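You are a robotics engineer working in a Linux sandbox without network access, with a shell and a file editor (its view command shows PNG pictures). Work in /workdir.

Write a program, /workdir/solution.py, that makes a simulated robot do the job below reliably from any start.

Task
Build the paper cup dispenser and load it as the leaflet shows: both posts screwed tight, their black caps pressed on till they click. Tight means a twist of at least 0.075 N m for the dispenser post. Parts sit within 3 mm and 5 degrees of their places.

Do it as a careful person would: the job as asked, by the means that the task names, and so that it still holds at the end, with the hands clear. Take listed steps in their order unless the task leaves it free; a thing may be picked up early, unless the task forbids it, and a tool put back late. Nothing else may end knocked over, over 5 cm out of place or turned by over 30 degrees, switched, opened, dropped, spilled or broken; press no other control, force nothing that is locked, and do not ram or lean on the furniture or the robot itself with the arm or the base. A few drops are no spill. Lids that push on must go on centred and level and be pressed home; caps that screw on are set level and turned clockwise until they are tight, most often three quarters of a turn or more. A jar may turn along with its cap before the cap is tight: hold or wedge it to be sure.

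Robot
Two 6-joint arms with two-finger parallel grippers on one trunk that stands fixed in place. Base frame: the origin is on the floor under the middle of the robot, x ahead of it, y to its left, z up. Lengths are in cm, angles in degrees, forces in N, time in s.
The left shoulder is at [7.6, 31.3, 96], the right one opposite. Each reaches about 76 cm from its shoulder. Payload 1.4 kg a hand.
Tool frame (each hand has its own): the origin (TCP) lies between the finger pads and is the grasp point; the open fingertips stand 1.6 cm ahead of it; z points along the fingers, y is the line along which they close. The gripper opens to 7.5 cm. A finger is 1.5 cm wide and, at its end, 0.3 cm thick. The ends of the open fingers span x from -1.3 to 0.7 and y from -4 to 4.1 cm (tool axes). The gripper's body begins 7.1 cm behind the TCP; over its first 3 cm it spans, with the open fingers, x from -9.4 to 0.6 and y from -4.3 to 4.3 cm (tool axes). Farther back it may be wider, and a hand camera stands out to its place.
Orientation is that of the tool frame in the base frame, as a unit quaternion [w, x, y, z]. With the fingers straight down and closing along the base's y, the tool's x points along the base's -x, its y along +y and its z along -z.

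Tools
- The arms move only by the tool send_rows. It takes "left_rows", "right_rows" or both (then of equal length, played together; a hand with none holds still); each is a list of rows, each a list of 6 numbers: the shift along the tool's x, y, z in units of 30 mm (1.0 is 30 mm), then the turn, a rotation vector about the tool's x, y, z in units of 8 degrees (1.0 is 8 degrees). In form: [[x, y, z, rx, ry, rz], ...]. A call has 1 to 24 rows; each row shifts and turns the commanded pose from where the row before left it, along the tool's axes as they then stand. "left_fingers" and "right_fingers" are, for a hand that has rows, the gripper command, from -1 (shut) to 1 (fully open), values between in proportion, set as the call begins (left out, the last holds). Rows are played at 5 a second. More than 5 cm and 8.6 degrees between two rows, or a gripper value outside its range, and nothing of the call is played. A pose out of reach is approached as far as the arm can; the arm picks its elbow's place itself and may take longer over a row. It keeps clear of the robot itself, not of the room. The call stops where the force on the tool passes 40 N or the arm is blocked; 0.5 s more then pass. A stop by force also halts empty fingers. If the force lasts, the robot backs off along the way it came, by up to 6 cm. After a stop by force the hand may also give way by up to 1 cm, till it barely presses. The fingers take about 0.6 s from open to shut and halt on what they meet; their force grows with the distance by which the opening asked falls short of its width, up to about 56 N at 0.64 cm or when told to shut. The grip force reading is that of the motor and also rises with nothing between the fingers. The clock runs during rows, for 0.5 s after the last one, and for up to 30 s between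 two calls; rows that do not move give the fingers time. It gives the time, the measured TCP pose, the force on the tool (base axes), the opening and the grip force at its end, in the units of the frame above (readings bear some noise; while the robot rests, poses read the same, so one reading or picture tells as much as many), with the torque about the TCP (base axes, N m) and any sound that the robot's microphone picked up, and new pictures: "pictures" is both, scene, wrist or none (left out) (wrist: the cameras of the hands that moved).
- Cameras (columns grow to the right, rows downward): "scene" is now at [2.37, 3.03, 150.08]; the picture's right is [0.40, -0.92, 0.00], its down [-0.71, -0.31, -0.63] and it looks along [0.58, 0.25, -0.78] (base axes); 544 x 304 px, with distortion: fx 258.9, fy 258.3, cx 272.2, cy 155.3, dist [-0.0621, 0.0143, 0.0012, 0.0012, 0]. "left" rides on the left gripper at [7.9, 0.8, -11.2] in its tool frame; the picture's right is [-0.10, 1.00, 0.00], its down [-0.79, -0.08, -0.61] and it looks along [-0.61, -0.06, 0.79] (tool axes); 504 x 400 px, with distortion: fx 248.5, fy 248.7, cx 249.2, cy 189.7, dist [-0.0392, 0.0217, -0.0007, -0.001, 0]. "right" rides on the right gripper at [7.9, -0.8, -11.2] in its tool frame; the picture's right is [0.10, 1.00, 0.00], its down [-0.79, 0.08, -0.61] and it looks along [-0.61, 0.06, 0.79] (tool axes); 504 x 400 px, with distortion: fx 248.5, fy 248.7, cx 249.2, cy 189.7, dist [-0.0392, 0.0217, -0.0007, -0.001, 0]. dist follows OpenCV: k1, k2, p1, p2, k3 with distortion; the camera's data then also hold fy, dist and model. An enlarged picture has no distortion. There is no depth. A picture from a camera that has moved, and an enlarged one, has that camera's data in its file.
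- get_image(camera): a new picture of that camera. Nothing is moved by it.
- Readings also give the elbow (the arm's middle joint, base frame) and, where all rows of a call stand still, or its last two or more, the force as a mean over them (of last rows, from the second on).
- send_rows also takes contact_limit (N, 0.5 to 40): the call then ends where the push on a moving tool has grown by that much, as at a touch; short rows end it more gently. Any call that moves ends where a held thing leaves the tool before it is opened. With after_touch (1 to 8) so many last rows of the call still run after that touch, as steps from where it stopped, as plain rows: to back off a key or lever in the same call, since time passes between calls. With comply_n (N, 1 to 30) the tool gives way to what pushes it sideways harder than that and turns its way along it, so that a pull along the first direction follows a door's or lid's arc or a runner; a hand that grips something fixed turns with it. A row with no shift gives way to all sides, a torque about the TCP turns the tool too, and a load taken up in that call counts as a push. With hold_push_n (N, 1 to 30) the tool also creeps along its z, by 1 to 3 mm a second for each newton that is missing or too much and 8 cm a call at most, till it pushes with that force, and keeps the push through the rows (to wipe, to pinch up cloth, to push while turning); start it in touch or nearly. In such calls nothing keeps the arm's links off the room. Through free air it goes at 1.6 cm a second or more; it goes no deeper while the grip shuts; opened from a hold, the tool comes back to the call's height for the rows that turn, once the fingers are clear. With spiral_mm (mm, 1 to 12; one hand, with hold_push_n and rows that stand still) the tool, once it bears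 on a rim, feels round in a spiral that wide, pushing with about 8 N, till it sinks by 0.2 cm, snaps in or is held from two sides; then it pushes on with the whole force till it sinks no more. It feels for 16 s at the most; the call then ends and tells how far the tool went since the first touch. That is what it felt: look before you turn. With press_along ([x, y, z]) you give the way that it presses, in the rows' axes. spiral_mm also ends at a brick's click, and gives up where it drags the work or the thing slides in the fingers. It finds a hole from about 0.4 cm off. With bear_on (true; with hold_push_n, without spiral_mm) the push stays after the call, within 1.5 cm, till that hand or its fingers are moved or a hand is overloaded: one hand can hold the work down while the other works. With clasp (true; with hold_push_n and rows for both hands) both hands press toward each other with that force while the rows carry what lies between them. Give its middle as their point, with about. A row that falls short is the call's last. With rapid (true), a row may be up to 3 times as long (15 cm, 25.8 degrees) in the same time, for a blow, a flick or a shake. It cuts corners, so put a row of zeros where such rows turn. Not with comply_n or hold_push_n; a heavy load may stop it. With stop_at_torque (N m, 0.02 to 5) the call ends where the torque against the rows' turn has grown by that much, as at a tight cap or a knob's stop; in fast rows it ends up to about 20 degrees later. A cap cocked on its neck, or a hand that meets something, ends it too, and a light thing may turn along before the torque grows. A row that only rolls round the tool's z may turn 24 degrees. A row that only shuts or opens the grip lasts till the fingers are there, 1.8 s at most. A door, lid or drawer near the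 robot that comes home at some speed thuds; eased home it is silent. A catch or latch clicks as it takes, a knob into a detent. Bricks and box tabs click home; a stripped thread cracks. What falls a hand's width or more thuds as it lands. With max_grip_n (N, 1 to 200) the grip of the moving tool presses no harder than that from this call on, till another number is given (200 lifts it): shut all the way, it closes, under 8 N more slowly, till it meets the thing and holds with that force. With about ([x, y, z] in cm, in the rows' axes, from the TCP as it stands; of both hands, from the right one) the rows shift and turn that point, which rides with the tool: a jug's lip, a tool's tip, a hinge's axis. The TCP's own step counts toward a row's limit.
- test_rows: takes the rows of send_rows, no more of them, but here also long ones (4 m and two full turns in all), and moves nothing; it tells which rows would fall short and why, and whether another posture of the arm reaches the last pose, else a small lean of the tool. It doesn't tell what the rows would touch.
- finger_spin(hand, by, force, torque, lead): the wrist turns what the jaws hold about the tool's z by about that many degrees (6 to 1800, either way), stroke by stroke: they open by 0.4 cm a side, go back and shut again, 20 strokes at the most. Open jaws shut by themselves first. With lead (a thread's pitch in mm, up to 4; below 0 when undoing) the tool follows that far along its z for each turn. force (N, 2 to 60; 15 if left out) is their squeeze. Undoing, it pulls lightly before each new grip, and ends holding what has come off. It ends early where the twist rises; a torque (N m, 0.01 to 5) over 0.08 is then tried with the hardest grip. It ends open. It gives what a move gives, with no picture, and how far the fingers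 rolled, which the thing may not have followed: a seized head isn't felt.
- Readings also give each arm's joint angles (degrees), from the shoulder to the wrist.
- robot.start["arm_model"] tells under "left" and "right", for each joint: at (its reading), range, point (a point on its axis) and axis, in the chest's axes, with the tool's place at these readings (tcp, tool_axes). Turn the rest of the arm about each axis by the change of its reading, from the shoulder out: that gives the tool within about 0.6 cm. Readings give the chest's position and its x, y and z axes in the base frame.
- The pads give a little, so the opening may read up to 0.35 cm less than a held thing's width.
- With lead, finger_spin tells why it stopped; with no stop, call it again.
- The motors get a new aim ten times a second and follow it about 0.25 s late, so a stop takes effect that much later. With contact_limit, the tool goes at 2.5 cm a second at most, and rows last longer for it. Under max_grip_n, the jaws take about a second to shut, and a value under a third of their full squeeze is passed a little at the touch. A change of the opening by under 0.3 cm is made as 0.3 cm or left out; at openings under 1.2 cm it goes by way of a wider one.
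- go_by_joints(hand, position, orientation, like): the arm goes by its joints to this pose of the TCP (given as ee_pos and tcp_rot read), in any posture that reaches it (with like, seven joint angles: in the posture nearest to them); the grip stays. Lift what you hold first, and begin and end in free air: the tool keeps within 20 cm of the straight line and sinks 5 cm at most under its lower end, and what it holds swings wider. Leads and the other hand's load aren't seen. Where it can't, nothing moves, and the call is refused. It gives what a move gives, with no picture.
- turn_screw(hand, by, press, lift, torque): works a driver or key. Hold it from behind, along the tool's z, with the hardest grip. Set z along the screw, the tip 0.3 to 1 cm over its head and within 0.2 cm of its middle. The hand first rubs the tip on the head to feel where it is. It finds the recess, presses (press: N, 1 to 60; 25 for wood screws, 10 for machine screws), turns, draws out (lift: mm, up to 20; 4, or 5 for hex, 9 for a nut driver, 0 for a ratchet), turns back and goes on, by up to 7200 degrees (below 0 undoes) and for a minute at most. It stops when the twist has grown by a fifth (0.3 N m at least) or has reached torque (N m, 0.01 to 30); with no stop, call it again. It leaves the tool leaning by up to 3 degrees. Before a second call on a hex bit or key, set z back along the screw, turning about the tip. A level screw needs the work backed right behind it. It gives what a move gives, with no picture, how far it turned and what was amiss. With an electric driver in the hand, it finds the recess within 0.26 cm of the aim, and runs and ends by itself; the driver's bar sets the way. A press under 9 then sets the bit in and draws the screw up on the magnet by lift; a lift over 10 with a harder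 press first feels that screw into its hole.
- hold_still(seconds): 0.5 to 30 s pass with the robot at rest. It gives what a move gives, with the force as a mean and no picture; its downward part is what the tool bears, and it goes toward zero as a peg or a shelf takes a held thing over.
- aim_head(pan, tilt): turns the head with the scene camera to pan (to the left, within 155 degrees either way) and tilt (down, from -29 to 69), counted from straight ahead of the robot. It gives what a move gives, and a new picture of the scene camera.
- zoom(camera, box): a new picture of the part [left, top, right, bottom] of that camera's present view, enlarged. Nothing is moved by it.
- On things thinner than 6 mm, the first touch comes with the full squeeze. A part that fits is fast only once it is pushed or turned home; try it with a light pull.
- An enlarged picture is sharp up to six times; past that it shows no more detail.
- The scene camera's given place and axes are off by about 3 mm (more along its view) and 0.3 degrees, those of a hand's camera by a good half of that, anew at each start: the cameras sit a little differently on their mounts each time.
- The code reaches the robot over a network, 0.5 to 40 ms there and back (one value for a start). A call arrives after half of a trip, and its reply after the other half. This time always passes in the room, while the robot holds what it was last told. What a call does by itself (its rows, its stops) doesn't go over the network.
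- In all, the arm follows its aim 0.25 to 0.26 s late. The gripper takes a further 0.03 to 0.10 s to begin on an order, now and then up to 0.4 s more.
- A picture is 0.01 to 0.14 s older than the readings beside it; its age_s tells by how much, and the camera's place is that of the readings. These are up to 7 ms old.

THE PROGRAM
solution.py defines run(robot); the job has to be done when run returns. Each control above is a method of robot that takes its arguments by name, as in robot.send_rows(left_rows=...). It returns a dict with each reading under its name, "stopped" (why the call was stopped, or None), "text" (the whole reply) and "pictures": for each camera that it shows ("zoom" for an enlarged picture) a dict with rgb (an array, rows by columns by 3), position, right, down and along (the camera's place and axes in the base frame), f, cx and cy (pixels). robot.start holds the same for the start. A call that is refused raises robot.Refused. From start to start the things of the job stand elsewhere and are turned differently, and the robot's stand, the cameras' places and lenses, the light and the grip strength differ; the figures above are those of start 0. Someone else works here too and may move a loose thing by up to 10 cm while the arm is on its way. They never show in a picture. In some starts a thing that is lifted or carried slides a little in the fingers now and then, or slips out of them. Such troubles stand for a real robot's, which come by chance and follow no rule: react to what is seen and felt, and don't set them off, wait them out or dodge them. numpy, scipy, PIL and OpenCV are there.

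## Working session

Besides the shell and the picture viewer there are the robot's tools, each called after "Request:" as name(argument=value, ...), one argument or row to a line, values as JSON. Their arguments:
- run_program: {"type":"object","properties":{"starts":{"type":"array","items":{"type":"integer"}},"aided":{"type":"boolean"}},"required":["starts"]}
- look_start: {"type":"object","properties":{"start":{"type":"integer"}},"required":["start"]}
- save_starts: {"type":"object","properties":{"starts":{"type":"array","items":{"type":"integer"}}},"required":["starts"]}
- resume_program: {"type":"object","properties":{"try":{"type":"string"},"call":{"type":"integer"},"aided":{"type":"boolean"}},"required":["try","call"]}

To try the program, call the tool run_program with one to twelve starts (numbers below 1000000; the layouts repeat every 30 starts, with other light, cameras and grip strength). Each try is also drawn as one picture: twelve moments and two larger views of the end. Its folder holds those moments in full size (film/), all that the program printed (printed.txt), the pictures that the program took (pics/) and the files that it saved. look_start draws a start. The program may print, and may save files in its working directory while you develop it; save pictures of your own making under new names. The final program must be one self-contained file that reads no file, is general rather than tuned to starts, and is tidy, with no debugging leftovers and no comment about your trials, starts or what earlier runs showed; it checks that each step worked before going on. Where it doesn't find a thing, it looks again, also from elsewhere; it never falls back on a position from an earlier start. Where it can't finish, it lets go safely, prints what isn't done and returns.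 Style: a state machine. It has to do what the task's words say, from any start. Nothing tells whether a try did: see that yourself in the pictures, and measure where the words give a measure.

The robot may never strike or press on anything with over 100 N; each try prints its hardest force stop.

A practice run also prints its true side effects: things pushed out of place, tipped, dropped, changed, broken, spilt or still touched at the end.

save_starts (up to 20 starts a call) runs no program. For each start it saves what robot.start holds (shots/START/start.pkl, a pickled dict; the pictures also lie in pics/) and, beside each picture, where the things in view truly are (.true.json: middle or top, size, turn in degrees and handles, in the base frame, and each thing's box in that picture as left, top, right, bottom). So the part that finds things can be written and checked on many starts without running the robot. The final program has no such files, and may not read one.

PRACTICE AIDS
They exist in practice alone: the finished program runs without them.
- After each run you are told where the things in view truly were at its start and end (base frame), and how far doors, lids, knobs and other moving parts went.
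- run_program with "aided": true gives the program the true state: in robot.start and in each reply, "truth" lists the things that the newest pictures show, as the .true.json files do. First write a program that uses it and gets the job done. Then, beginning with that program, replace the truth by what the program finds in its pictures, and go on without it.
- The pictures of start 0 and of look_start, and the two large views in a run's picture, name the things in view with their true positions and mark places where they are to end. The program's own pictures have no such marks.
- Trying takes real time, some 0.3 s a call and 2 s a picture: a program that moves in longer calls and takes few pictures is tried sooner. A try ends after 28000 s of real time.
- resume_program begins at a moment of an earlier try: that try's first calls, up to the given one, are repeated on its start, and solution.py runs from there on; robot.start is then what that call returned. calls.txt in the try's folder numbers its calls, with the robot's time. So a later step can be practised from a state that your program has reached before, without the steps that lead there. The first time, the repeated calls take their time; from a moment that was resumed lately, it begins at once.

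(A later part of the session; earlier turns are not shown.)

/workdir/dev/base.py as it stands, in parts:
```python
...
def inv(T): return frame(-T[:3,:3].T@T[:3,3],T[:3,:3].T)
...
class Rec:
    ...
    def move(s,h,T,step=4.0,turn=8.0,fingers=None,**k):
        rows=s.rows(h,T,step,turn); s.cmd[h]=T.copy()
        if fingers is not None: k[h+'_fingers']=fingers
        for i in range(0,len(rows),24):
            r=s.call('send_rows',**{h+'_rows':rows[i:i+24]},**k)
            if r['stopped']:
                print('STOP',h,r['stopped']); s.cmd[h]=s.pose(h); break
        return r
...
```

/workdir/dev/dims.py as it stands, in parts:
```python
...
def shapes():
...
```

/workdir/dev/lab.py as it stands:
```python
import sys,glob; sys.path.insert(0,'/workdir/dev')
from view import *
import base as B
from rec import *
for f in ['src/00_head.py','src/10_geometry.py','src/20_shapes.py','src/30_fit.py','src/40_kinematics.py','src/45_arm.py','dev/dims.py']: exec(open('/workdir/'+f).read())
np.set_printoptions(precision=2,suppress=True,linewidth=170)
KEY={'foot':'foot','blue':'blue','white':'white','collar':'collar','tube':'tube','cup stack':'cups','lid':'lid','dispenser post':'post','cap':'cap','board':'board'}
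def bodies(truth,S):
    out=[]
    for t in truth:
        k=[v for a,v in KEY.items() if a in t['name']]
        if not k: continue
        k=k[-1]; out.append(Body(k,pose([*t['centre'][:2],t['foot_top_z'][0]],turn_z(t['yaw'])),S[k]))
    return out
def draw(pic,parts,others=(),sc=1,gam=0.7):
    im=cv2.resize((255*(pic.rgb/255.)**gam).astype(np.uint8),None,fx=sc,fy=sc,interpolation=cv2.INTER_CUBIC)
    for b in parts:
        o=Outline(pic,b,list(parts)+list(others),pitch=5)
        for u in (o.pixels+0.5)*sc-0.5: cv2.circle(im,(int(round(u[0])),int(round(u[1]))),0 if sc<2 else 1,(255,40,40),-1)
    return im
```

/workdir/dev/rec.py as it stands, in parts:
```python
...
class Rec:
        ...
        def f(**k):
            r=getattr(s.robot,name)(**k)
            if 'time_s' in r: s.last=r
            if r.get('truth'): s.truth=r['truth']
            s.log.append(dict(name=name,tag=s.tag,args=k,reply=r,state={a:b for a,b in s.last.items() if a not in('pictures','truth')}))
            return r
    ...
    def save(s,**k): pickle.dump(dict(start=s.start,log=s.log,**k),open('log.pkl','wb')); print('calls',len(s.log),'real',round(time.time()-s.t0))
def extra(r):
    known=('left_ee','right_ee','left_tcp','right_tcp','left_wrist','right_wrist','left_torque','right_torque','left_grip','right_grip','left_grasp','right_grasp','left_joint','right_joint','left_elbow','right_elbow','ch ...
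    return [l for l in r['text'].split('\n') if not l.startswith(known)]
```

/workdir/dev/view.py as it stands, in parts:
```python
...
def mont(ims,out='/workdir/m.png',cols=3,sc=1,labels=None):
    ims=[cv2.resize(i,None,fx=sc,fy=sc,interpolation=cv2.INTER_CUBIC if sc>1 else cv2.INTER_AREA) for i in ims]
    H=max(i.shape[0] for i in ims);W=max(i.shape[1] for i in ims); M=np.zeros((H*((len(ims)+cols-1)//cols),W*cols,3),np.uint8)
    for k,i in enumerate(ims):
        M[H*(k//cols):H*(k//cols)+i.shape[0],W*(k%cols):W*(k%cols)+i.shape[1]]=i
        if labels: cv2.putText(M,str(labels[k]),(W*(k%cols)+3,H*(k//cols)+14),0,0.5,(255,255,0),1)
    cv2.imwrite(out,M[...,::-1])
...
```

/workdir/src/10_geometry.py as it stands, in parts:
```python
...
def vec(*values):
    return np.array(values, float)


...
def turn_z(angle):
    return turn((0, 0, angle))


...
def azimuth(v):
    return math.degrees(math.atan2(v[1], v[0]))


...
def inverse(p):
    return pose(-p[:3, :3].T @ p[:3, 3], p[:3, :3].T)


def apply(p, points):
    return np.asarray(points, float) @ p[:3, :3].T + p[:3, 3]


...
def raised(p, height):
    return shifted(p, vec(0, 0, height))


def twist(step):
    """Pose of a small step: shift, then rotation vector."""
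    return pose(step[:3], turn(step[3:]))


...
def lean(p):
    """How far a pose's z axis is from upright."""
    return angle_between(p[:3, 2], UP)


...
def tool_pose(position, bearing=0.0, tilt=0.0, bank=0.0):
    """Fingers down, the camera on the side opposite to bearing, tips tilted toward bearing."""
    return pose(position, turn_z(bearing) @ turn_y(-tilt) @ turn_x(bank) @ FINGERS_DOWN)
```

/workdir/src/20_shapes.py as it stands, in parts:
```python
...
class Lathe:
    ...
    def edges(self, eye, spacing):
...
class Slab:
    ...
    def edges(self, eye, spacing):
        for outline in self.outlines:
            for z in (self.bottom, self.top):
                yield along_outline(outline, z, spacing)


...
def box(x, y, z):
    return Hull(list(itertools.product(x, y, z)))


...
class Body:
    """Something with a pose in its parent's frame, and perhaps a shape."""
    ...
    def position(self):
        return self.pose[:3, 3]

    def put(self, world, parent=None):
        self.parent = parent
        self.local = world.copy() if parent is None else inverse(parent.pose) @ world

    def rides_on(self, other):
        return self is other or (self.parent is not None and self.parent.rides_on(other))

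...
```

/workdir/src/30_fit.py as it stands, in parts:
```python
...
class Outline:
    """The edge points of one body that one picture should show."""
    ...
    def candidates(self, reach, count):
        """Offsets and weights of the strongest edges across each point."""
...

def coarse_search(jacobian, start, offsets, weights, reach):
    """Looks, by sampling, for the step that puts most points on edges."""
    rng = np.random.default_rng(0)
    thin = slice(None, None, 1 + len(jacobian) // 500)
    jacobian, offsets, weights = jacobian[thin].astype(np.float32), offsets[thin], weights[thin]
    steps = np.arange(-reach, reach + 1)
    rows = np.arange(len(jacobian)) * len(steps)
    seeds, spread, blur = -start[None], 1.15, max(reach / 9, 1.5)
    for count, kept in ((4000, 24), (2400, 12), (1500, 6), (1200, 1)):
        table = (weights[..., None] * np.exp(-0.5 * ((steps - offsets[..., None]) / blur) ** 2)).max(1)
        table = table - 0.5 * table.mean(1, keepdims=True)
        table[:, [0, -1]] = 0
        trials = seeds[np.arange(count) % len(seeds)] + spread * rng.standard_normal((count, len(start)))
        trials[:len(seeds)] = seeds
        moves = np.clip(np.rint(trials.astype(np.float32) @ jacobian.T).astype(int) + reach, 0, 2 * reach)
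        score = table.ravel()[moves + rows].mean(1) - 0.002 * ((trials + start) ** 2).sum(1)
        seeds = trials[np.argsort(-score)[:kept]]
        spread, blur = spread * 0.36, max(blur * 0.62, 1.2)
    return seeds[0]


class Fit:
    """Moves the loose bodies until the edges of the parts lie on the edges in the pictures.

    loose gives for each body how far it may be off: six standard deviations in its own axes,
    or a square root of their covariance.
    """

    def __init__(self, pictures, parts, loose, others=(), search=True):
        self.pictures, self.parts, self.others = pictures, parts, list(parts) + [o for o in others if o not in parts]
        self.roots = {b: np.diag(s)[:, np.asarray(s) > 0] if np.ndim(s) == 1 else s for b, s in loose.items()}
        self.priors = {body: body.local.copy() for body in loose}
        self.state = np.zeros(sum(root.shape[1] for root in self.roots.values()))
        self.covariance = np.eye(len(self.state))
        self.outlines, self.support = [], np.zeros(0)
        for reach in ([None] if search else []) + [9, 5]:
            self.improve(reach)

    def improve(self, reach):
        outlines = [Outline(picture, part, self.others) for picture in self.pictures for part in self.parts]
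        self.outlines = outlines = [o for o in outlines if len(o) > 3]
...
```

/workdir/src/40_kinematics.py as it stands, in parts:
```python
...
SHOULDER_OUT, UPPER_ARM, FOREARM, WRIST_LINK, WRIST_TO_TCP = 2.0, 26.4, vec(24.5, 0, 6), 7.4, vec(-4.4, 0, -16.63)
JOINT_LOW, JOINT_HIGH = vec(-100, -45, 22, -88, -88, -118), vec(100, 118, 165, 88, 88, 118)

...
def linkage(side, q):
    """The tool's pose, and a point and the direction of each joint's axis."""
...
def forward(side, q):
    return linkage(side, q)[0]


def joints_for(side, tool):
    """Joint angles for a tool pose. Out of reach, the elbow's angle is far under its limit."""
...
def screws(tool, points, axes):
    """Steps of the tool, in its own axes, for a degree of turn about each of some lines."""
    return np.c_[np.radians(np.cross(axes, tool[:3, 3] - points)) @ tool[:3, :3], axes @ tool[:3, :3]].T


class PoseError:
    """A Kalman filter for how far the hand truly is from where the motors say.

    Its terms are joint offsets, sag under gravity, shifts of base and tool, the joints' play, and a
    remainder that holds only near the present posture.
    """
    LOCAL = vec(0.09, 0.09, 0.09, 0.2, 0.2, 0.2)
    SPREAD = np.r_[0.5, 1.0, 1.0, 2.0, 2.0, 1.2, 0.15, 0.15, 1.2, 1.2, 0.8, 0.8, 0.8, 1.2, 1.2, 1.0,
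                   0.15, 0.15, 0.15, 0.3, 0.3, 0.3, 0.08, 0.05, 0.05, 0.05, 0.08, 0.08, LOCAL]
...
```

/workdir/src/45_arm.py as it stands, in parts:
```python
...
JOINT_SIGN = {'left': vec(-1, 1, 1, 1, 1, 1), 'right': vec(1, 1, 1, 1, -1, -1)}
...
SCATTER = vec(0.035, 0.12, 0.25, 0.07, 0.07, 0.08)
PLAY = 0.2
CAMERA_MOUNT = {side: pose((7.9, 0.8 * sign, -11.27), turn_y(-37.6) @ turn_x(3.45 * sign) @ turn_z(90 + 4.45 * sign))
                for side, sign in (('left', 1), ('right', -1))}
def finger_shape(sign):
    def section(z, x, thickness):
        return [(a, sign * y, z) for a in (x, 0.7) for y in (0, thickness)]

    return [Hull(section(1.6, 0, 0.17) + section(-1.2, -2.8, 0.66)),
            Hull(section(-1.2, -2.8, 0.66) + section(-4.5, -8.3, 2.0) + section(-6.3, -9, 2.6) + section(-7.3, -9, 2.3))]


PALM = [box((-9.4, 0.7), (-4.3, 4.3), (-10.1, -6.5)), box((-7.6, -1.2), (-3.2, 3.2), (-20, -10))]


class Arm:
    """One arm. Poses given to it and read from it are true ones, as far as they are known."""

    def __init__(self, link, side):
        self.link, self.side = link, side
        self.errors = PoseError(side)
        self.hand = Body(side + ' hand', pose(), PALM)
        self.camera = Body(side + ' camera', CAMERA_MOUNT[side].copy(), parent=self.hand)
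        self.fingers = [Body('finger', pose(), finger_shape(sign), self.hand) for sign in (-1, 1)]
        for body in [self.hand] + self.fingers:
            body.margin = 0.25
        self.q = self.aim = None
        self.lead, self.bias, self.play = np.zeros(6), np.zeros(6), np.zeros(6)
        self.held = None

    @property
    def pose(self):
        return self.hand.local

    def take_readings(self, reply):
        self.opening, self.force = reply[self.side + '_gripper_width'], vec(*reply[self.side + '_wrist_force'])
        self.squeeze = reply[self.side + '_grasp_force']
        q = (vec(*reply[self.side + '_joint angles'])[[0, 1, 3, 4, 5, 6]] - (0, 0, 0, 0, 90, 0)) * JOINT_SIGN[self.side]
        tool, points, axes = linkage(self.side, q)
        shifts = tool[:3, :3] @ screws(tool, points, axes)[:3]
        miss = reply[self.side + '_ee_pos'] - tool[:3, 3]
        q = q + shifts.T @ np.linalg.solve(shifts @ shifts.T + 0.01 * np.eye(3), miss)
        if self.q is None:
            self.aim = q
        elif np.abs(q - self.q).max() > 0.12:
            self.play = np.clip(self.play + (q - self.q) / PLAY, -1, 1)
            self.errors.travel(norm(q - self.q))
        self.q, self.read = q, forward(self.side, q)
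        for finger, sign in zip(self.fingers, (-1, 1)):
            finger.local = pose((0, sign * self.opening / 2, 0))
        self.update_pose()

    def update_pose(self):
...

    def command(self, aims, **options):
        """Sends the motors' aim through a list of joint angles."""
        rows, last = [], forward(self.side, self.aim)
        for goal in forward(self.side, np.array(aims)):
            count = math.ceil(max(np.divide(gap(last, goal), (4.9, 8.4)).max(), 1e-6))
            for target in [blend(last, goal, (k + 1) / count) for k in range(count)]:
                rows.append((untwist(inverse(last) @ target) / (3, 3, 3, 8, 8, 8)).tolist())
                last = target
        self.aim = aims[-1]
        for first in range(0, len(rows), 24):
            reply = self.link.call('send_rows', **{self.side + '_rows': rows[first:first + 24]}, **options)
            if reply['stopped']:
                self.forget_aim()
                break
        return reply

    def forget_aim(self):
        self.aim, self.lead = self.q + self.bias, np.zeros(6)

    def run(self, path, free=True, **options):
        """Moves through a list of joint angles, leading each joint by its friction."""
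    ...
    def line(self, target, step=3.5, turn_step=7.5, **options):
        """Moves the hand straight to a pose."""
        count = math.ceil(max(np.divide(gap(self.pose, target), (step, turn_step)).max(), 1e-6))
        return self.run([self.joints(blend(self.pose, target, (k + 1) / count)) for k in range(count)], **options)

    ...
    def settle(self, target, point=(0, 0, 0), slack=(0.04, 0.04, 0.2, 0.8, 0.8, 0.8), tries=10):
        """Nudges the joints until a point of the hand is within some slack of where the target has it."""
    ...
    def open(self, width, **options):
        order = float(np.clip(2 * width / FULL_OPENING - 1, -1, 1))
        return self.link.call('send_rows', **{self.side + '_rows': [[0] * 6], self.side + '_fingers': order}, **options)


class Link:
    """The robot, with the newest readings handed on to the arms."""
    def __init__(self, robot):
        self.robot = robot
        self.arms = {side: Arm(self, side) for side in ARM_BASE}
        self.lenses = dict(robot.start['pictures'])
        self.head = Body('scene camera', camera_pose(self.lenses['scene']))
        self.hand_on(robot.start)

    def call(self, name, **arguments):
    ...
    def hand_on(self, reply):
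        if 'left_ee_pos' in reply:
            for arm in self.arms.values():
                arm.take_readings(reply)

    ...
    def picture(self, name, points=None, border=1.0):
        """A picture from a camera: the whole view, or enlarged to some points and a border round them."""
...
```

```bash
cd /workdir; python3 - <<'E'
s=open('src/30_fit.py').read()
a=s.index("def coarse_search(")
new='''def coarse_search(jacobian, start, offsets, weights, reach):
    """Looks, by sampling, for the step that puts most points on edges."""
    rng = np.random.default_rng(0)
    thin = slice(None, None, 1 + len(jacobian) // 500)
    jacobian, offsets, weights = jacobian[thin], offsets[thin], weights[thin]
    _, effect, ways = np.linalg.svd(jacobian, full_matrices=False)
    ways = ways[:max(1, (effect > 0.6 * math.sqrt(len(jacobian))).sum())]
    jacobian, start = (jacobian @ ways.T).astype(np.float32), ways @ start
    steps = np.arange(-reach, reach + 1)
    rows = np.arange(len(jacobian)) * len(steps)
    seeds, spread, blur = -start[None], 1.15, max(reach / 9, 1.5)
    for count, kept in ((4000, 24), (2400, 12), (1500, 6), (1200, 1)):
        table = (weights[..., None] * np.exp(-0.5 * ((steps - offsets[..., None]) / blur) ** 2)).max(1)
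        table = table - 0.5 * table.mean(1, keepdims=True)
        table[:, [0, -1]] = 0
        trials = seeds[np.arange(count) % len(seeds)] + spread * rng.standard_normal((count, len(start)))
        trials[:len(seeds)] = seeds
        moves = np.clip(np.rint(trials.astype(np.float32) @ jacobian.T).astype(int) + reach, 0, 2 * reach)
        score = table.ravel()[moves + rows].mean(1) - 0.002 * ((trials + start) ** 2).sum(1)
        seeds = trials[np.argsort(-score)[:kept]]
        spread, blur = spread * 0.36, max(blur * 0.62, 1.2)
    return seeds[0] @ ways


class Fit:
    """Moves the loose bodies until the edges of the parts lie on the edges in the pictures.

    root is a square root of the covariance of the loose bodies' poses, each in its own axes.
    """

    def __init__(self, pictures, parts, loose, root, others=(), search=True):
        self.pictures, self.parts, self.others = pictures, parts, list(parts) + [o for o in others if o not in parts]
        self.loose, self.root = loose, root
        self.priors = [body.local.copy() for body in loose]
        self.state = np.zeros(root.shape[1])
        self.covariance = np.eye(len(self.state))
        self.outlines, self.support = [], np.zeros(0)
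        for reach in ([None] if search else []) + [9, 5]:
            self.improve(reach)

    def improve(self, reach):
        outlines = [Outline(picture, part, self.others) for picture in self.pictures for part in self.parts]
        self.outlines = outlines = [o for o in outlines if len(o) > 3]
        if not outlines:
            return
        jacobian = np.vstack([np.hstack([o.jacobian(body) for body in self.loose]) for o in outlines]) @ self.root
        search = reach is None
        if search:
            reach = int(np.clip(2.8 * np.percentile(norm(jacobian, axis=1), 85), 9, 110))
        found = [o.candidates(reach, 3 + reach // 9) for o in outlines]
        offsets, weights = np.vstack([f[0] for f in found]), np.vstack([f[1] for f in found])
        scale = np.concatenate([o.scale for o in outlines])
        step = coarse_search(jacobian, self.state, offsets, weights, reach) if search else 0 * self.state
        floor = 0.6 + 0.012 * scale
        for width in np.geomspace(max(reach / 22, 2.5) if reach > 5 else 1.2, 0.5, 9):
            spread = np.hypot(floor, width)
            miss = offsets - (jacobian @ step)[:, None]
            share = weights * np.exp(-0.5 * (miss / spread[:, None]) ** 2)
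            self.support = share.max(1)
            share /= share.sum(1, keepdims=True) + 0.12
            trust = share.sum(1) / spread ** 2 * 0.4
            normal = (jacobian.T * trust) @ jacobian + np.eye(len(step))
            push = jacobian.T @ ((share * miss).sum(1) / spread ** 2 * 0.4) - self.state - step
            step = step + np.linalg.solve(normal, push)
        self.state, self.covariance = self.state + step, np.linalg.inv(normal)
        for body, prior, change in zip(self.loose, self.priors, (self.root @ self.state).reshape(-1, 6)):
            body.local = prior @ twist(change)

    def match(self, body=None):
        """Mean support, from 0 to 1, that the pictures give to a part's edges, and how many points show."""
        if not self.outlines:
            return 0.0, 0
        mine = np.concatenate([np.full(len(o), body in (None, o.body)) for o in self.outlines])
        return (float(self.support[mine].mean()) if mine.any() else 0.0), int(mine.sum())

    def undo(self):
        for body, prior in zip(self.loose, self.priors):
            body.local = prior


class Belief:
    """A Kalman filter over the poses of all bodies: hands, cameras and parts."""
    JITTER = vec(0.008, 0.008, 0.008, 0.03, 0.03, 0.03)

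    def __init__(self):
        self.slots, self.covariance = {}, np.zeros((0, 0))

    def reset(self, body, spread):
        """Forgets what was known of a body. spread is a covariance or a list of standard deviations."""
        if body not in self.slots:
            self.slots[body] = slice(len(self.covariance), len(self.covariance) + len(spread))
            self.covariance = np.pad(self.covariance, (0, len(spread)))
        self.scale(body, np.zeros(len(spread)))
        self.loosen(body, spread)

    def scale(self, body, factors):
        self.covariance[self.slots[body]] *= factors[:, None]
        self.covariance[:, self.slots[body]] *= factors

    def loosen(self, body, spread):
        slot = self.slots[body]
        self.covariance[slot, slot] += np.diag(np.square(spread)) if np.ndim(spread) == 1 else spread

    def mapping(self, bodies):
        out = np.zeros((len(bodies), 6, len(self.covariance)))
        for rows, body in zip(out, bodies):
            rows[:, self.slots[body]] = body.basis()
        return out.reshape(6 * len(bodies), -1)

    def fit(self, pictures, parts, others=(), search=True):
        """Fits parts to pictures. The result counts only once it is accepted."""
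        seen = list(parts) + [picture.camera for picture in pictures]
        loose = [body for body in self.slots if any(s.rides_on(body) for s in seen)]
        mapping = self.mapping(loose)
        variances, ways = np.linalg.eigh(mapping @ self.covariance @ mapping.T + np.diag(np.tile(self.JITTER, len(loose)) ** 2))
        fit = Fit(pictures, parts, loose, ways * np.sqrt(variances), others, search)
        fit.gain = self.covariance @ mapping.T @ ways / np.sqrt(variances)
        return fit

    def accept(self, fit):
        fit.undo()
        change = fit.gain @ fit.state
        self.covariance = self.covariance - fit.gain @ (np.eye(len(fit.state)) - fit.covariance) @ fit.gain.T
        for body, slot in self.slots.items():
            body.correct(change[slot])

    def doubt(self, body, other, point):
        """The covariance of a point's place on one body, as seen from another."""
        bodies = [b for b in self.slots if body.rides_on(b) != other.rides_on(b)]
        rows = []
        for b in bodies:
            axes = b.pose[:3, :3]
            rows.append(np.c_[axes, np.radians(np.cross(axes.T, point - b.position)).T] * (1 if body.rides_on(b) else -1))
        mapping = np.hstack(rows) @ self.mapping(bodies)
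        return mapping @ self.covariance @ mapping.T
'''
open('src/30_fit.py','w').write(s[:a]+new)

s=open('src/20_shapes.py').read()
s=s.replace('''    def rides_on(self, other):''','''    def basis(self):
        """The steps of the body that its terms in the filter stand for."""
        return np.eye(6)

    def correct(self, change):
        self.local = self.local @ twist(change)

    def rides_on(self, other):''')
open('src/20_shapes.py','w').write(s)

s=open('src/40_kinematics.py').read()
a=s.index("class PoseError")
new='''PALM = [box((-9.4, 0.7), (-4.3, 4.3), (-10.1, -6.5)), box((-7.6, -1.2), (-3.2, 3.2), (-20, -10))]


class Hand(Body):
    """A hand, which truly is some way from where the motors say.

    Its terms in the filter are joint offsets, sag under gravity, shifts of base and tool, the joints'
    play, and a remainder that holds only near the present posture.
    """
    LOCAL = vec(0.09, 0.09, 0.09, 0.2, 0.2, 0.2)
    SPREAD = np.r_[0.5, 1.0, 1.0, 2.0, 2.0, 1.2, 0.15, 0.15, 1.2, 1.2, 0.3, 0.3, 0.3, 0.5, 0.5, 0.5,
                   0.1, 0.1, 0.1, 0.3, 0.3, 0.3, 0.08, 0.05, 0.05, 0.05, 0.08, 0.08, LOCAL]

    def __init__(self, side, belief):
        super().__init__(side + ' hand', pose(), PALM)
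        self.side, self.belief, self.terms = side, belief, np.zeros(len(self.SPREAD))
        self.q, self.play = None, np.zeros(6)
        self.terms[22] = -0.17
        belief.reset(self, self.SPREAD)

    def basis(self, q=None, play=None):
        tool, points, axes = linkage(self.side, self.q if q is None else q)
        joints = screws(tool, points, axes)
        masses = np.vstack([points[2], points[3], apply(tool, (-4.4, 0, -12))])
        load = [np.cross(axes[j], (masses[first:] - points[j]).sum(0))[2] * 0.09
                for j, first in ((1, 0), (2, 1), (3, 2), (4, 2))]
        shifts = np.vstack([tool[:3, :3].T, np.zeros((3, 3))])
        tilts = screws(tool, np.tile(points[0], (3, 1)), np.eye(3))
        play = self.play if play is None else play
        return np.hstack([joints, joints[:, 1:5] * load, shifts, tilts, np.eye(6), joints * play, np.eye(6)])

    def correct(self, change):
        self.terms = self.terms + change
        self.local = forward(self.side, self.q) @ twist(self.basis() @ self.terms)

    def follow(self, q):
        """Takes in new joint readings. The local remainder fades as the joints move."""
        if self.q is not None and np.abs(q - self.q).max() > 0.12:
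            self.play = np.clip(self.play + (q - self.q) / PLAY, -1, 1)
            kept = math.exp(-norm(q - self.q) / 40)
            factors = np.r_[np.ones(len(self.terms) - 6), np.full(6, kept)]
            self.terms = self.terms * factors
            self.belief.scale(self, factors)
            self.belief.loosen(self, (factors < 1) * self.SPREAD * math.sqrt(max(1 - kept ** 2, 0.06)))
        self.q = q
        self.correct(0)

    def joints(self, target):
        """The joint readings at which the hand truly has this pose."""
        q, play = joints_for(self.side, target), self.play
        for _ in range(2):
            q = joints_for(self.side, target @ inverse(twist(self.basis(q, play) @ self.terms)))
            play = np.clip(self.play + (q - self.q) / PLAY, -1, 1)
        return q
'''
s=s[:a]+new
s=s.replace("JOINT_LOW, JOINT_HIGH","PLAY = 0.2\nJOINT_LOW, JOINT_HIGH",1)
open('src/40_kinematics.py','w').write(s)

s=open('src/45_arm.py').read()
s=s.replace("PLAY = 0.2\n","")
a=s.index("PALM = "); b=s.index("class Arm"); s=s[:a]+s[b:]
a=s.index("        self.errors = PoseError"); b=s.index("    def command(self")
s=s[:a]+'''        self.hand = Hand(side, link.belief)
        self.camera = Body(side + ' camera', CAMERA_MOUNT[side].copy(), parent=self.hand)
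        link.belief.reset(self.camera, (0.15, 0.15, 0.2, 0.2, 0.2, 0.2))
        self.fingers = [Body('finger', pose(), finger_shape(sign), self.hand) for sign in (-1, 1)]
        for body in [self.hand] + self.fingers:
            body.margin = 0.25
        self.aim, self.lead, self.bias = None, np.zeros(6), np.zeros(6)
        self.held = None

    @property
    def pose(self):
        return self.hand.local

    @property
    def q(self):
        return self.hand.q

    def take_readings(self, reply):
        self.opening, self.force = reply[self.side + '_gripper_width'], vec(*reply[self.side + '_wrist_force'])
        self.squeeze = reply[self.side + '_grasp_force']
        q = (vec(*reply[self.side + '_joint angles'])[[0, 1, 3, 4, 5, 6]] - (0, 0, 0, 0, 90, 0)) * JOINT_SIGN[self.side]
        tool, points, axes = linkage(self.side, q)
        shifts = tool[:3, :3] @ screws(tool, points, axes)[:3]
        miss = reply[self.side + '_ee_pos'] - tool[:3, 3]
        self.hand.follow(q + shifts.T @ np.linalg.solve(shifts @ shifts.T + 0.01 * np.eye(3), miss))
        if self.aim is None:
            self.forget_aim()
        for finger, sign in zip(self.fingers, (-1, 1)):
            finger.local = pose((0, sign * self.opening / 2, 0))

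'''+s[b:]
s=s.replace("self.run([self.joints(","self.run([self.hand.joints(")
s=s.replace('''        self.robot = robot
''','''        self.robot, self.belief = robot, Belief()
''').replace('''        self.hand_on(robot.start)
''','''        self.belief.reset(self.head, (0.3, 0.3, 0.45, 0.3, 0.3, 0.3))
        self.hand_on(robot.start)
''')
open('src/45_arm.py','w').write(s)
E
cat >> dev/lab.py <<'E'
def world(link,truth,spread=0.06):
    S=shapes(); bs=bodies(truth,S); W={}
    for b in sorted(bs,key=lambda b:-b.position[1]):
        n=b.name+('L' if b.name+'L' not in W else 'R') if b.name in('post','cap','board') else b.name
        W[n]=b; link.belief.reset(b,(spread,spread,0.02,0.05,0.05,0.5 if b.name in('foot','blue','white','board') else 0))
    return W
def corners(b,z=None):
    lo=np.min([s.low for s in b.shape],0); hi=np.max([s.high for s in b.shape],0)
    if z: lo[2],hi[2]=z
    return apply(b.pose,list(itertools.product(*zip(lo,hi))))
SHOTS=[]
def see(link,views,parts,others=(),keep=None):
    pics=[link.picture(n,p) for n,p in views]
    F=link.belief.fit(pics,parts,others); m=[F.match(p) for p in parts]; link.belief.accept(F)
    if keep is not None:
        for p in pics: SHOTS.append(draw(p,parts,others)); cv2.imwrite('shot%02d_%s.png'%(len(SHOTS),keep),SHOTS[-1][...,::-1])
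    return ' '.join('%s %.2f/%d'%(p.name,*x) for p,x in zip(parts,m) if x[1])
def truth_of(R,key,near=None):
    R.get_image(camera='scene'); ts=[t for t in R.truth if key in t['name']]
    return [(t['centre'],t['yaw'],t['tilt'],t['foot_top_z']) for t in ts]
E
python3 -c "exec(open('/workdir/dev/lab.py').read())"; grep -o '"[a-z_ ]*":' shots/*/pics/*.true.json | cut -d: -f2 | sort | uniq -c
```

```text
    942 "box"
   1149 "centre"
   1149 "foot_top_z"
   1149 "name"
   1149 "size"
     90 "things"
   1149 "tilt"
     90 "time_s"
   1149 "yaw"
```

```bash
cd /workdir; python3 - <<'E'
s=open('dev/lab.py').read()
a=s.index("for f in ['src"); b=s.index("np.set_print")
s=s[:a]+'''import os,importlib
_src='\\n\\n'.join(open(f).read() for f in sorted(glob.glob('/workdir/src/*.py')))+'\\n'+open('/workdir/dev/dims.py').read()
if not os.path.exists('/workdir/dev/core.py') or open('/workdir/dev/core.py').read()!=_src: open('/workdir/dev/core.py','w').write(_src)
from core import *
'''+s[b:]
s+='''
def checkpoint(R,name,link,*objs):
    robot,link.robot=link.robot,None
    pickle.dump((link,objs),open('ck_%s.pkl'%name,'wb')); link.robot=robot; print('checkpoint',name,'call',len(R.log))
def restore(R,run,name):
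    link,objs=pickle.load(open(glob.glob('/workdir/runs/%03d_*/ck_%s.pkl'%(run,name))[0],'rb')); link.robot=R
    return (link,*objs)
def run(robot):
    R=Rec(robot)
    try: go(R)
    finally: R.save()
'''
open('dev/lab.py','w').write(s)
E
cat > solution.py <<'E'
exec(open('/workdir/dev/lab.py').read())
def go(R):
    link=Link(R); W=world(link,R.truth); bs=[b for b in W.values() if b.name!='tube']; a=link.arms['left']; b=link.arms['right']; bel=link.belief
    b.line(tool_pose([25,-45,99]))
    print(see(link,[('scene',None)],bs))
    for T in (tool_pose([32,30,92],0,10),tool_pose([36,20,88],-60,20),tool_pose([42,32,90],10,30)):
        a.line(T); print(see(link,[('left',None)],bs))
    post,foot=W['postL'],W['foot']
    G=tool_pose(apply(post.pose,(0,0,12.3)),9,32); P=G@pose((0,0,-5))
    a.line(raised(P,3)); a.open(3.5); a.line(P); print(see(link,[('left',None)],bs,keep='pre'))
    a.line(P); a.line(G,step=1.5); print(see(link,[('left',None)],bs)); a.settle(G,slack=(0.08,0.08,0.3,1,1,1))
    a.open(0,max_grip_n=30); R.hold_still(seconds=0.5); link.hand_on(R.last); print('grip',a.opening,a.squeeze)
    post.put(post.pose,a.hand); bel.reset(post,(0.15,0.15,0.15,1.5,1.5,0))
    a.line(raised(a.pose,3),step=1); a.line(raised(a.pose,3)); print(truth_of(R,'dispenser post'),post.position)
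    print(see(link,[('left',None),('scene',corners(post))],[post],bs,keep='held'),post.position,lean(post.pose))
    stud=max((apply(foot.pose,(s*5.2,0,0)) for s in(-1,1)),key=lambda p:p[1])
    def hand_for(z,bearing):
        want=pose((stud[0],stud[1],z)); T=want@inverse(post.local)
        return pose((stud[0],stud[1],0),turn_z(bearing-azimuth(T[:3,2])))@pose((-stud[0],-stud[1],0))@T
    a.line(hand_for(80,-27)); a.line(hand_for(76.3,-27))
    for T in (tool_pose([32,-25,92],0,10),tool_pose([36,-20,88],60,20),tool_pose([38,-12,85],50,30)):
        b.line(T); print(see(link,[('right',None)],bs))
    zone=stud+np.array(list(itertools.product((-3,3),(-3,3),(0,7))))
    print(see(link,[('left',None),('right',corners(foot,(0,8))),('scene',corners(foot,(0,8)))],[post,foot],bs,keep='above'))
    for k in range(2):
        stud=max((apply(foot.pose,(s*5.2,0,0)) for s in(-1,1)),key=lambda p:p[1])
        a.settle(hand_for(75.7,-27),post.local[:3,3])
        print(see(link,[('left',zone),('right',zone),('scene',zone)],[post,foot],bs,keep='near' if k else None),post.position-stud,lean(post.pose))
    print(truth_of(R,'dispenser post'),stud)
    checkpoint(R,'above',link,W)
    for k in range(8):
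        a.run([a.hand.joints(hand_for(75.7-0.3*(k+1),-27))],free=False); print(k,post.position-stud,a.force,extra(R.last))
    print(see(link,[('right',zone)],[post,foot],bs,keep='down'),post.position-stud,lean(post.pose))
    print(truth_of(R,'dispenser'),stud)
    checkpoint(R,'down',link,W)
E
```

```text
(no output)
```

Request:
run_program(
  starts=[13],
  aided=true,
)

```text
start 13: the program ran to its end; ended at 51 s after 66 calls; force stops 0; side effects: cups post0 is still touched; picture: runs/011_start13/film.png
truly, at the start (base frame, cm): dispenser foot middle [49.5, 2.9, 74.1], turned -78.0 degrees; blue ring plate middle [44.3, 37.0, 75.0], turned 0.0 degrees; rubber collar middle [47.3, 26.0, 74.9], turned -90.0 degrees; clear dispenser tube middle [64.7, 34.3, 78.0], turned -90.0 degrees; white ring plate middle [44.3, -24.0, 75.0], turned 0.0 degrees; tasting cup stack middle [70.8, -15.1, 78.6], turned 122.0 degrees; dispenser lid middle [45.3, -15.5, 75.2], turned 104.0 degrees; dispenser post middle [57.8, 38.5, 83.1], turned -90.0 degrees; dispenser post middle [57.8, -25.5, 83.1], turned -90.0 degrees; post cap middle [42.4, 16.2, 74.0], turned -153.0 degrees; post cap middle [35.4, -12.0, 74.8], turned 56.0 degrees; first dispenser parts board middle [48.3, 31.5, 73.9], turned -90.0 degrees; second dispenser parts board middle [48.3, -18.5, 73.9], turned -90.0 degrees
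truly, at the end (base frame, cm): dispenser foot middle [49.5, 2.9, 74.1], turned -78.0 degrees; blue ring plate middle [44.3, 37.0, 75.0], turned 0.0 degrees; rubber collar middle [47.3, 26.0, 74.9], turned -90.0 degrees; clear dispenser tube middle [64.7, 34.3, 78.0], turned -90.0 degrees; white ring plate middle [44.3, -24.0, 75.0], turned 0.0 degrees; tasting cup stack middle [70.8, -15.1, 78.6], turned 122.0 degrees; dispenser lid middle [45.3, -15.5, 75.2], turned 104.0 degrees; dispenser post middle [48.4, 7.9, 83.9], turned -126.0 degrees; dispenser post middle [57.8, -25.5, 83.1], turned -90.0 degrees; post cap middle [42.4, 16.2, 74.0], turned -153.0 degrees; post cap middle [35.4, -12.0, 74.8], turned 56.0 degrees; second dispenser parts board middle [48.3, -18.5, 73.9], turned -90.0 degrees; first dispenser parts board middle [48.3, 31.5, 73.9], turned -90.0 degrees; dispenser leaflet middle [81.8, 14.1, 86.3], turned -83.0 degrees
post 0.45/68 blue 0.48/70 board 0.76/95 collar 0.45/55 cap 0.61/29 foot 0.59/85 cap 0.58/29 cups 0.41/41 lid 0.54/45 board 0.83/95 white 0.66/70 post 0.43/67
post 0.54/8 blue 0.56/73 board 0.83/93 collar 0.58/71 cap 0.57/27 foot 0.52/88 cups 0.50/24 board 0.81/39
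board 0.83/49 collar 0.75/99 cap 0.61/28 foot 0.41/90 cups 0.46/7 lid 0.45/47 board 0.82/50 white 0.43/34 post 0.50/10
post 0.43/75 blue 0.64/85 board 0.84/69 collar 0.65/93 cap 0.59/10 foot 0.78/13
post 0.51/104 board 0.82/42
post 0.60/106 board 0.79/48
grip 1.11 30.5
[([57.7, 38.4, 88.3], -90.0, 1, [79.0, 97.6]), ([57.8, -25.5, 83.1], -90.0, 0, [73.8, 92.4])] [57.69 38.54 79.13]
post 0.71/139 [57.68 38.56 79.15] 1.8695926428731882
post 0.36/30 board 0.73/15 foot 0.46/86 cap 0.54/29 cups 0.45/16 lid 0.58/33 board 0.71/91 white 0.70/92 post 0.46/40
post 0.40/30 blue 0.46/17 board 0.75/37 collar 0.31/47 cap 0.39/26 foot 0.45/93 cap 0.57/28 cups 0.52/48 lid 0.50/61 board 0.68/81 white 0.72/105 post 0.34/25
post 0.32/34 board 0.71/64 foot 0.49/102 cap 0.58/29 cups 0.50/40 lid 0.48/69 board 0.75/69 white 0.89/13
post 0.66/205 foot 0.61/527
post 0.64/350 foot 0.68/463 [-0.01  0.08  2.52] 0.5886063353178695
post 0.66/347 foot 0.68/465 [-0.13  0.16  2.56] 0.5938608425197645
[([48.1, 8.1, 84.8], -125.0, 1, [75.5, 94.1]), ([57.8, -25.5, 83.1], -90.0, 0, [73.8, 92.4])] [48.4   7.98 72.98]
checkpoint above call 56
0 [ 0.19 -0.21  2.89] [-6.4  2.8 -0.1] []
1 [ 0.33 -0.04  2.51] [ 1.5 -0.3  1. ] []
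2 [ 0.2  -0.14  2.33] [ 4.3 -1.7  1.9] []
3 [ 0.17 -0.03  2.26] [-1.   0.4  3.1] []
4 [ 0.14 -0.05  1.62] [-0.2 -0.6  0.4] []
5 [ 0.17 -0.03  1.62] [-0.9  0.3  3. ] []
6 [ 0.17 -0.08  1.61] [-1.3  1.   5.8] []
7 [ 0.23 -0.1   1.61] [ 0.6 -0.2  7.4] []
post 0.52/118 foot 0.60/146 [0.06 0.05 1.62] 0.15425761851258205
[([49.5, 2.9, 74.1], -78.0, 0, [73.0, 75.3]), ([64.7, 34.3, 78.0], -90.0, 0, [73.0, 83.0]), ([45.3, -15.5, 75.2], 104.0, 0, [73.8, 76.6]), ([48.4, 7.9, 83.9], -126.0, 0, [74.6, 93.2]), ([57.8, -25.5, 83.1], -90.0, 0, [73.8, 92.4]), ([48.3, -18.5, 73.9], -90.0, 0, [73.0, 74.9]), ([48.3, 31.5, 73.9], -90.0, 0, [73.0, 74.9]), ([81.8, 14.1, 86.3], -83.0, 0, [73.0, 99.5])] [48.4   7.98 72.98]
checkpoint down call 66
calls 66 real 77
```

```bash
cd /workdir; cat >> dev/view.py <<'E'
def shots(run,cols=3,sc=1,pat='*'):
    fs=sorted(glob.glob('/workdir/runs/%03d_*/shot%s.png'%(run,pat))); mont([cv2.imread(f)[...,::-1] for f in fs],cols=cols,sc=sc,labels=[f.split('/')[-1][4:-4] for f in fs])
E
cd dev; python3 -c "
from view import *
shots(11,cols=4,sc=0.85)"
```

```text
(no output)
```

View /workdir/m.png

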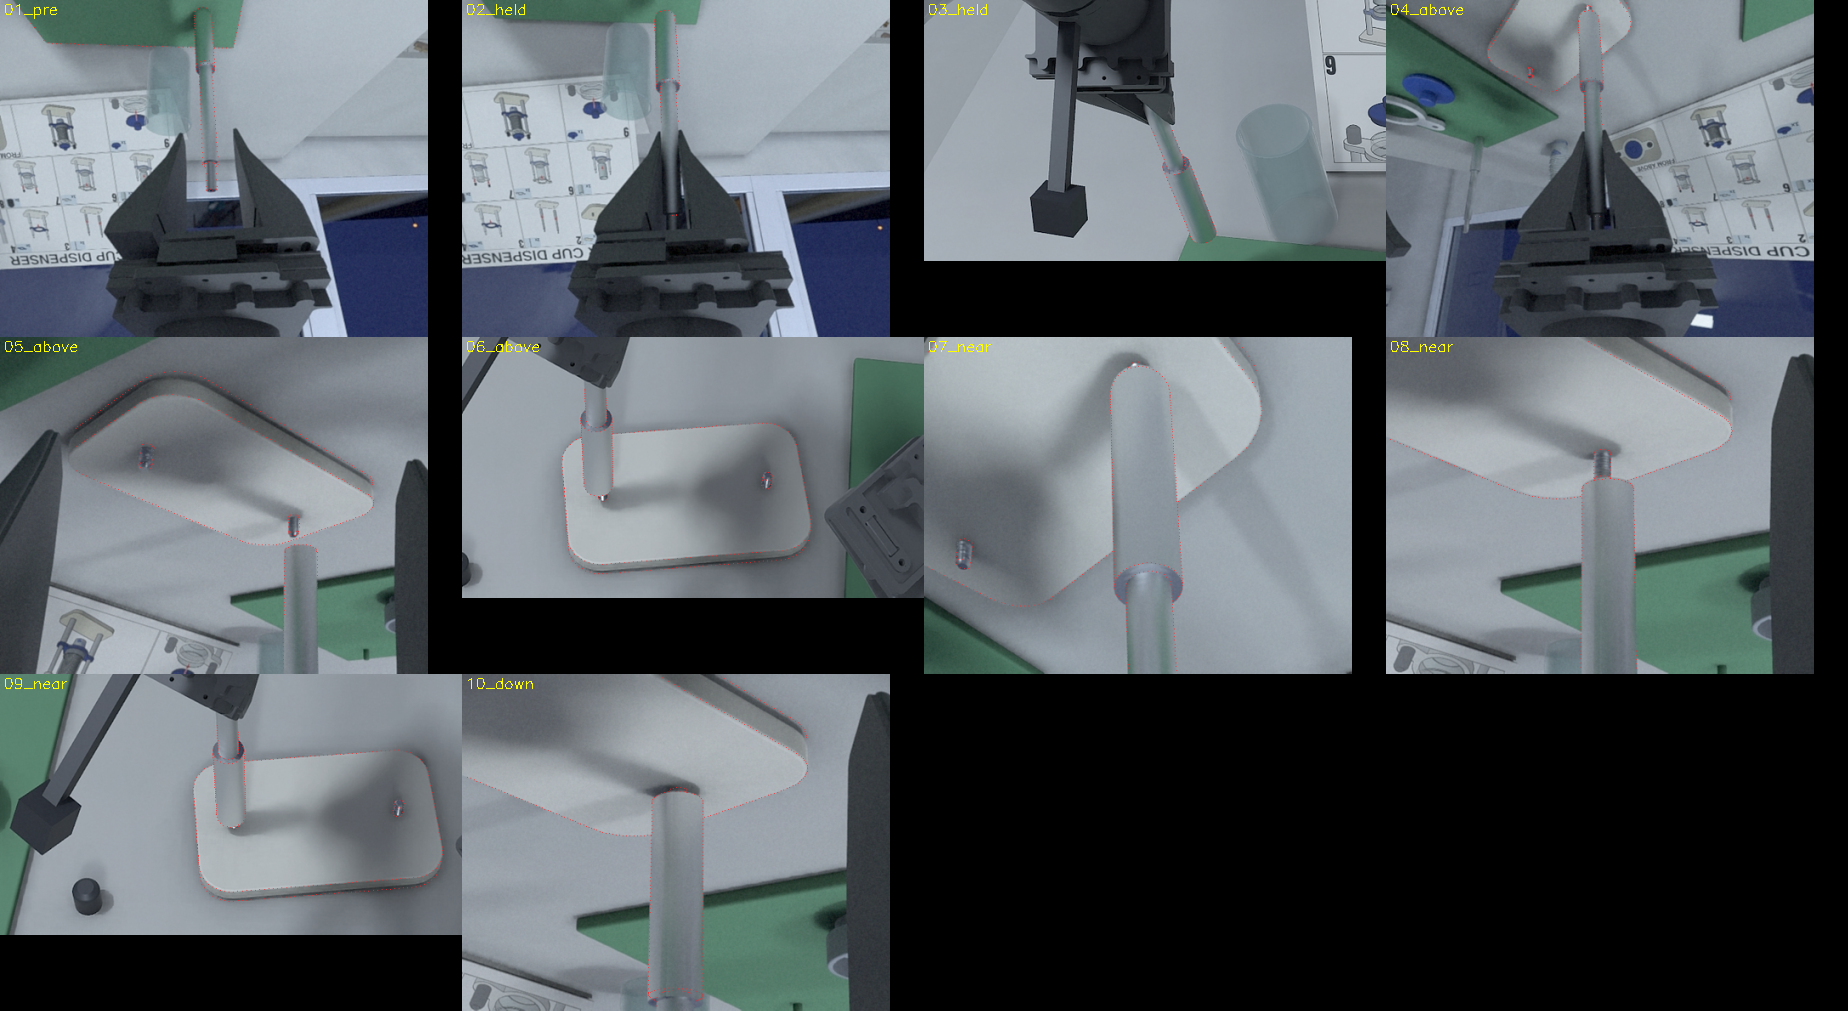

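```bash
cd /workdir; cat > solution.py <<'E'
exec(open('/workdir/dev/lab.py').read())
def go(R):
    link,W=restore(R,11,'down'); bs=[b for b in W.values() if b.name!='tube']; a=link.arms['left']; b=link.arms['right']; bel=link.belief
    post,foot=W['postL'],W['foot']
    stud=max((apply(foot.pose,(s*5.2,0,0)) for s in(-1,1)),key=lambda p:p[1]); zone=stud+np.array(list(itertools.product((-3,3),(-3,3),(0,7))))
    def tr():
        R.get_image(camera='right'); R.get_image(camera='scene')
        return [(t['name'][-4:],t['centre'],t['yaw'],t['tilt']) for t in R.truth if ('foot' in t['name'] or 'dispenser post' in t['name']) and t['centre'][1]>-15]
    z=a.pose[2,3]
    def arc(b0,b1,dz,step,**k):
        n=math.ceil(abs(b1-b0)/step)
        return a.run([a.hand.joints(tool_pose((stud[0],stud[1],z+dz),b0+(b1-b0)*i/n,32)) for i in range(0,n+1)],**k)
    r=arc(-27,-77,-0.6,6,free=False); print(r['left_torque'],a.force,extra(r),tr())
    post.put(post.pose,foot)
    for k in range(16):
        a.open(2.6)
        if k==0: print('released',tr())
        arc(-77,23,0,8); a.settle(tool_pose((stud[0],stud[1],z),23,32),slack=(0.12,0.12,0.3,1,1,1),tries=3)
        a.open(0,max_grip_n=20); w=a.opening
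        r=arc(23,-77,-0.6,6,free=False); print(k,w,a.squeeze,r['left_torque'],a.force,extra(r),tr())
    a.open(2.6); print(see(link,[('right',zone)],[post,foot],bs,keep='down'))
    checkpoint(R,'screwed',link,W)
E
```

```text
(no output)
```

Request:
resume_program(
  try="011_start13",
  call=66,
  aided=true,
)

```text
start 13: the program ran to its end; ended at 228 s after 109 calls; force stops 0; side effects: none; picture: runs/012_start13/film.png
truly, at the start (base frame, cm): dispenser foot middle [49.5, 2.9, 74.1], turned -78.0 degrees; blue ring plate middle [44.3, 37.0, 75.0], turned 0.0 degrees; rubber collar middle [47.3, 26.0, 74.9], turned -90.0 degrees; clear dispenser tube middle [64.7, 34.3, 78.0], turned -90.0 degrees; white ring plate middle [44.3, -24.0, 75.0], turned 0.0 degrees; tasting cup stack middle [70.8, -15.1, 78.6], turned 122.0 degrees; dispenser lid middle [45.3, -15.5, 75.2], turned 104.0 degrees; dispenser post middle [57.8, 38.5, 83.1], turned -90.0 degrees; dispenser post middle [57.8, -25.5, 83.1], turned -90.0 degrees; post cap middle [42.4, 16.2, 74.0], turned -153.0 degrees; post cap middle [35.4, -12.0, 74.8], turned 56.0 degrees; first dispenser parts board middle [48.3, 31.5, 73.9], turned -90.0 degrees; second dispenser parts board middle [48.3, -18.5, 73.9], turned -90.0 degrees
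truly, at the end (base frame, cm): dispenser foot middle [49.5, 2.9, 74.1], turned -78.0 degrees; blue ring plate middle [44.3, 37.0, 75.0], turned 0.0 degrees; rubber collar middle [47.3, 26.0, 74.9], turned -90.0 degrees; clear dispenser tube middle [64.7, 34.3, 78.0], turned -90.0 degrees; white ring plate middle [44.3, -24.0, 75.0], turned 0.0 degrees; tasting cup stack middle [70.8, -15.1, 78.6], turned 122.0 degrees; dispenser lid middle [45.3, -15.5, 75.2], turned 104.0 degrees; dispenser post middle [48.4, 8.0, 83.5], turned -117.0 degrees; dispenser post middle [57.8, -25.5, 83.1], turned -90.0 degrees; post cap middle [42.4, 16.2, 74.0], turned -153.0 degrees; post cap middle [35.4, -12.0, 74.8], turned 56.0 degrees; second dispenser parts board middle [48.3, -18.5, 73.9], turned -90.0 degrees; first dispenser parts board middle [48.3, 31.5, 73.9], turned -90.0 degrees; dispenser leaflet middle [81.8, 14.1, 86.3], turned -83.0 degrees
[-0.04, -0.09, 0.06] [-8.4  2.2  0. ] [] [('foot', [49.5, 2.9, 74.1], -78.0, 0), ('post', [48.4, 7.9, 83.9], -176.0, 0)]
released [('foot', [49.5, 2.9, 74.1], -78.0, 0), ('post', [48.4, 7.9, 83.9], -176.0, 0)]
0 1.11 21.5 [0.09, -0.04, 0.09] [-7.7  2.2  1.6] [] [('foot', [49.5, 2.9, 74.1], -78.0, 0), ('post', [48.4, 7.9, 83.9], 88.0, 0)]
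1 1.11 19.9 [0.02, 0.08, 0.05] [-5.7  1.6  1.8] [] [('foot', [49.5, 2.9, 74.1], -78.0, 0), ('post', [48.4, 7.9, 83.8], -11.0, 0)]
2 1.12 22.8 [0.04, -0.04, 0.06] [-6.9  1.9  1.6] [] [('foot', [49.5, 2.9, 74.1], -78.0, 0), ('post', [48.4, 7.9, 83.8], -110.0, 0)]
3 1.11 19.9 [0.01, 0.06, 0.12] [-6.4  1.5  1.2] [] [('foot', [49.5, 2.9, 74.1], -78.0, 0), ('post', [48.4, 7.9, 83.8], 153.0, 0)]
4 1.11 20.4 [0.05, 0.04, 0.08] [-5.4  2.6  1.9] [] [('foot', [49.5, 2.9, 74.1], -78.0, 0), ('post', [48.4, 7.9, 83.8], 53.0, 0)]
5 1.12 21.3 [0.05, 0.03, 0.08] [-4.2  0.1  0.9] [] [('foot', [49.5, 2.9, 74.1], -78.0, 0), ('post', [48.4, 7.9, 83.7], -45.0, 0)]
6 1.11 19.3 [0.06, -0.08, 0.08] [-5.6  1.9  1.1] [] [('foot', [49.5, 2.9, 74.1], -78.0, 0), ('post', [48.4, 7.9, 83.7], -143.0, 0)]
7 1.12 22.0 [0.0, 0.01, 0.08] [-5.8  2.   0.8] [] [('foot', [49.5, 2.9, 74.1], -78.0, 0), ('post', [48.4, 8.0, 83.7], 117.0, 0)]
8 1.11 20.4 [0.1, -0.08, 0.12] [-8.8  1.   0.9] [] [('foot', [49.5, 2.9, 74.1], -78.0, 0), ('post', [48.4, 8.0, 83.7], 21.0, 0)]
9 1.12 21.3 [0.0, -0.05, 0.04] [-6.1  1.6  1.6] [] [('foot', [49.5, 2.9, 74.1], -78.0, 0), ('post', [48.4, 7.9, 83.6], -79.0, 0)]
10 1.12 21.7 [0.05, -0.07, 0.04] [-5.6  1.2  1.1] [] [('foot', [49.5, 2.9, 74.1], -78.0, 0), ('post', [48.4, 7.9, 83.6], -178.0, 0)]
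11 1.11 20.4 [0.01, -0.05, 0.09] [-7.   2.6  0.8] [] [('foot', [49.5, 2.9, 74.1], -78.0, 0), ('post', [48.4, 7.9, 83.6], 84.0, 0)]
12 1.12 21.1 [0.09, -0.02, 0.1] [-8.5  2.7  1.8] [] [('foot', [49.5, 2.9, 74.1], -78.0, 0), ('post', [48.4, 8.0, 83.5], -16.0, 0)]
13 1.12 21.8 [0.11, 0.08, 0.06] [ 2.8 -0.6  3.1] [] [('foot', [49.5, 2.9, 74.1], -78.0, 0), ('post', [48.4, 8.0, 83.5], -112.0, 0)]
14 1.12 20.8 [0.01, -0.07, 0.15] [-2.1 -0.9  0.3] [] [('foot', [49.5, 2.9, 74.1], -78.0, 0), ('post', [48.4, 8.0, 83.5], -115.0, 0)]
15 1.11 19.5 [0.03, -0.01, 0.08] [-5.4  2.1  0.1] [] [('foot', [49.5, 2.9, 74.1], -78.0, 0), ('post', [48.4, 8.0, 83.5], -117.0, 0)]
post 0.51/121 foot 0.61/142
checkpoint screwed call 109
calls 109 real 229
```

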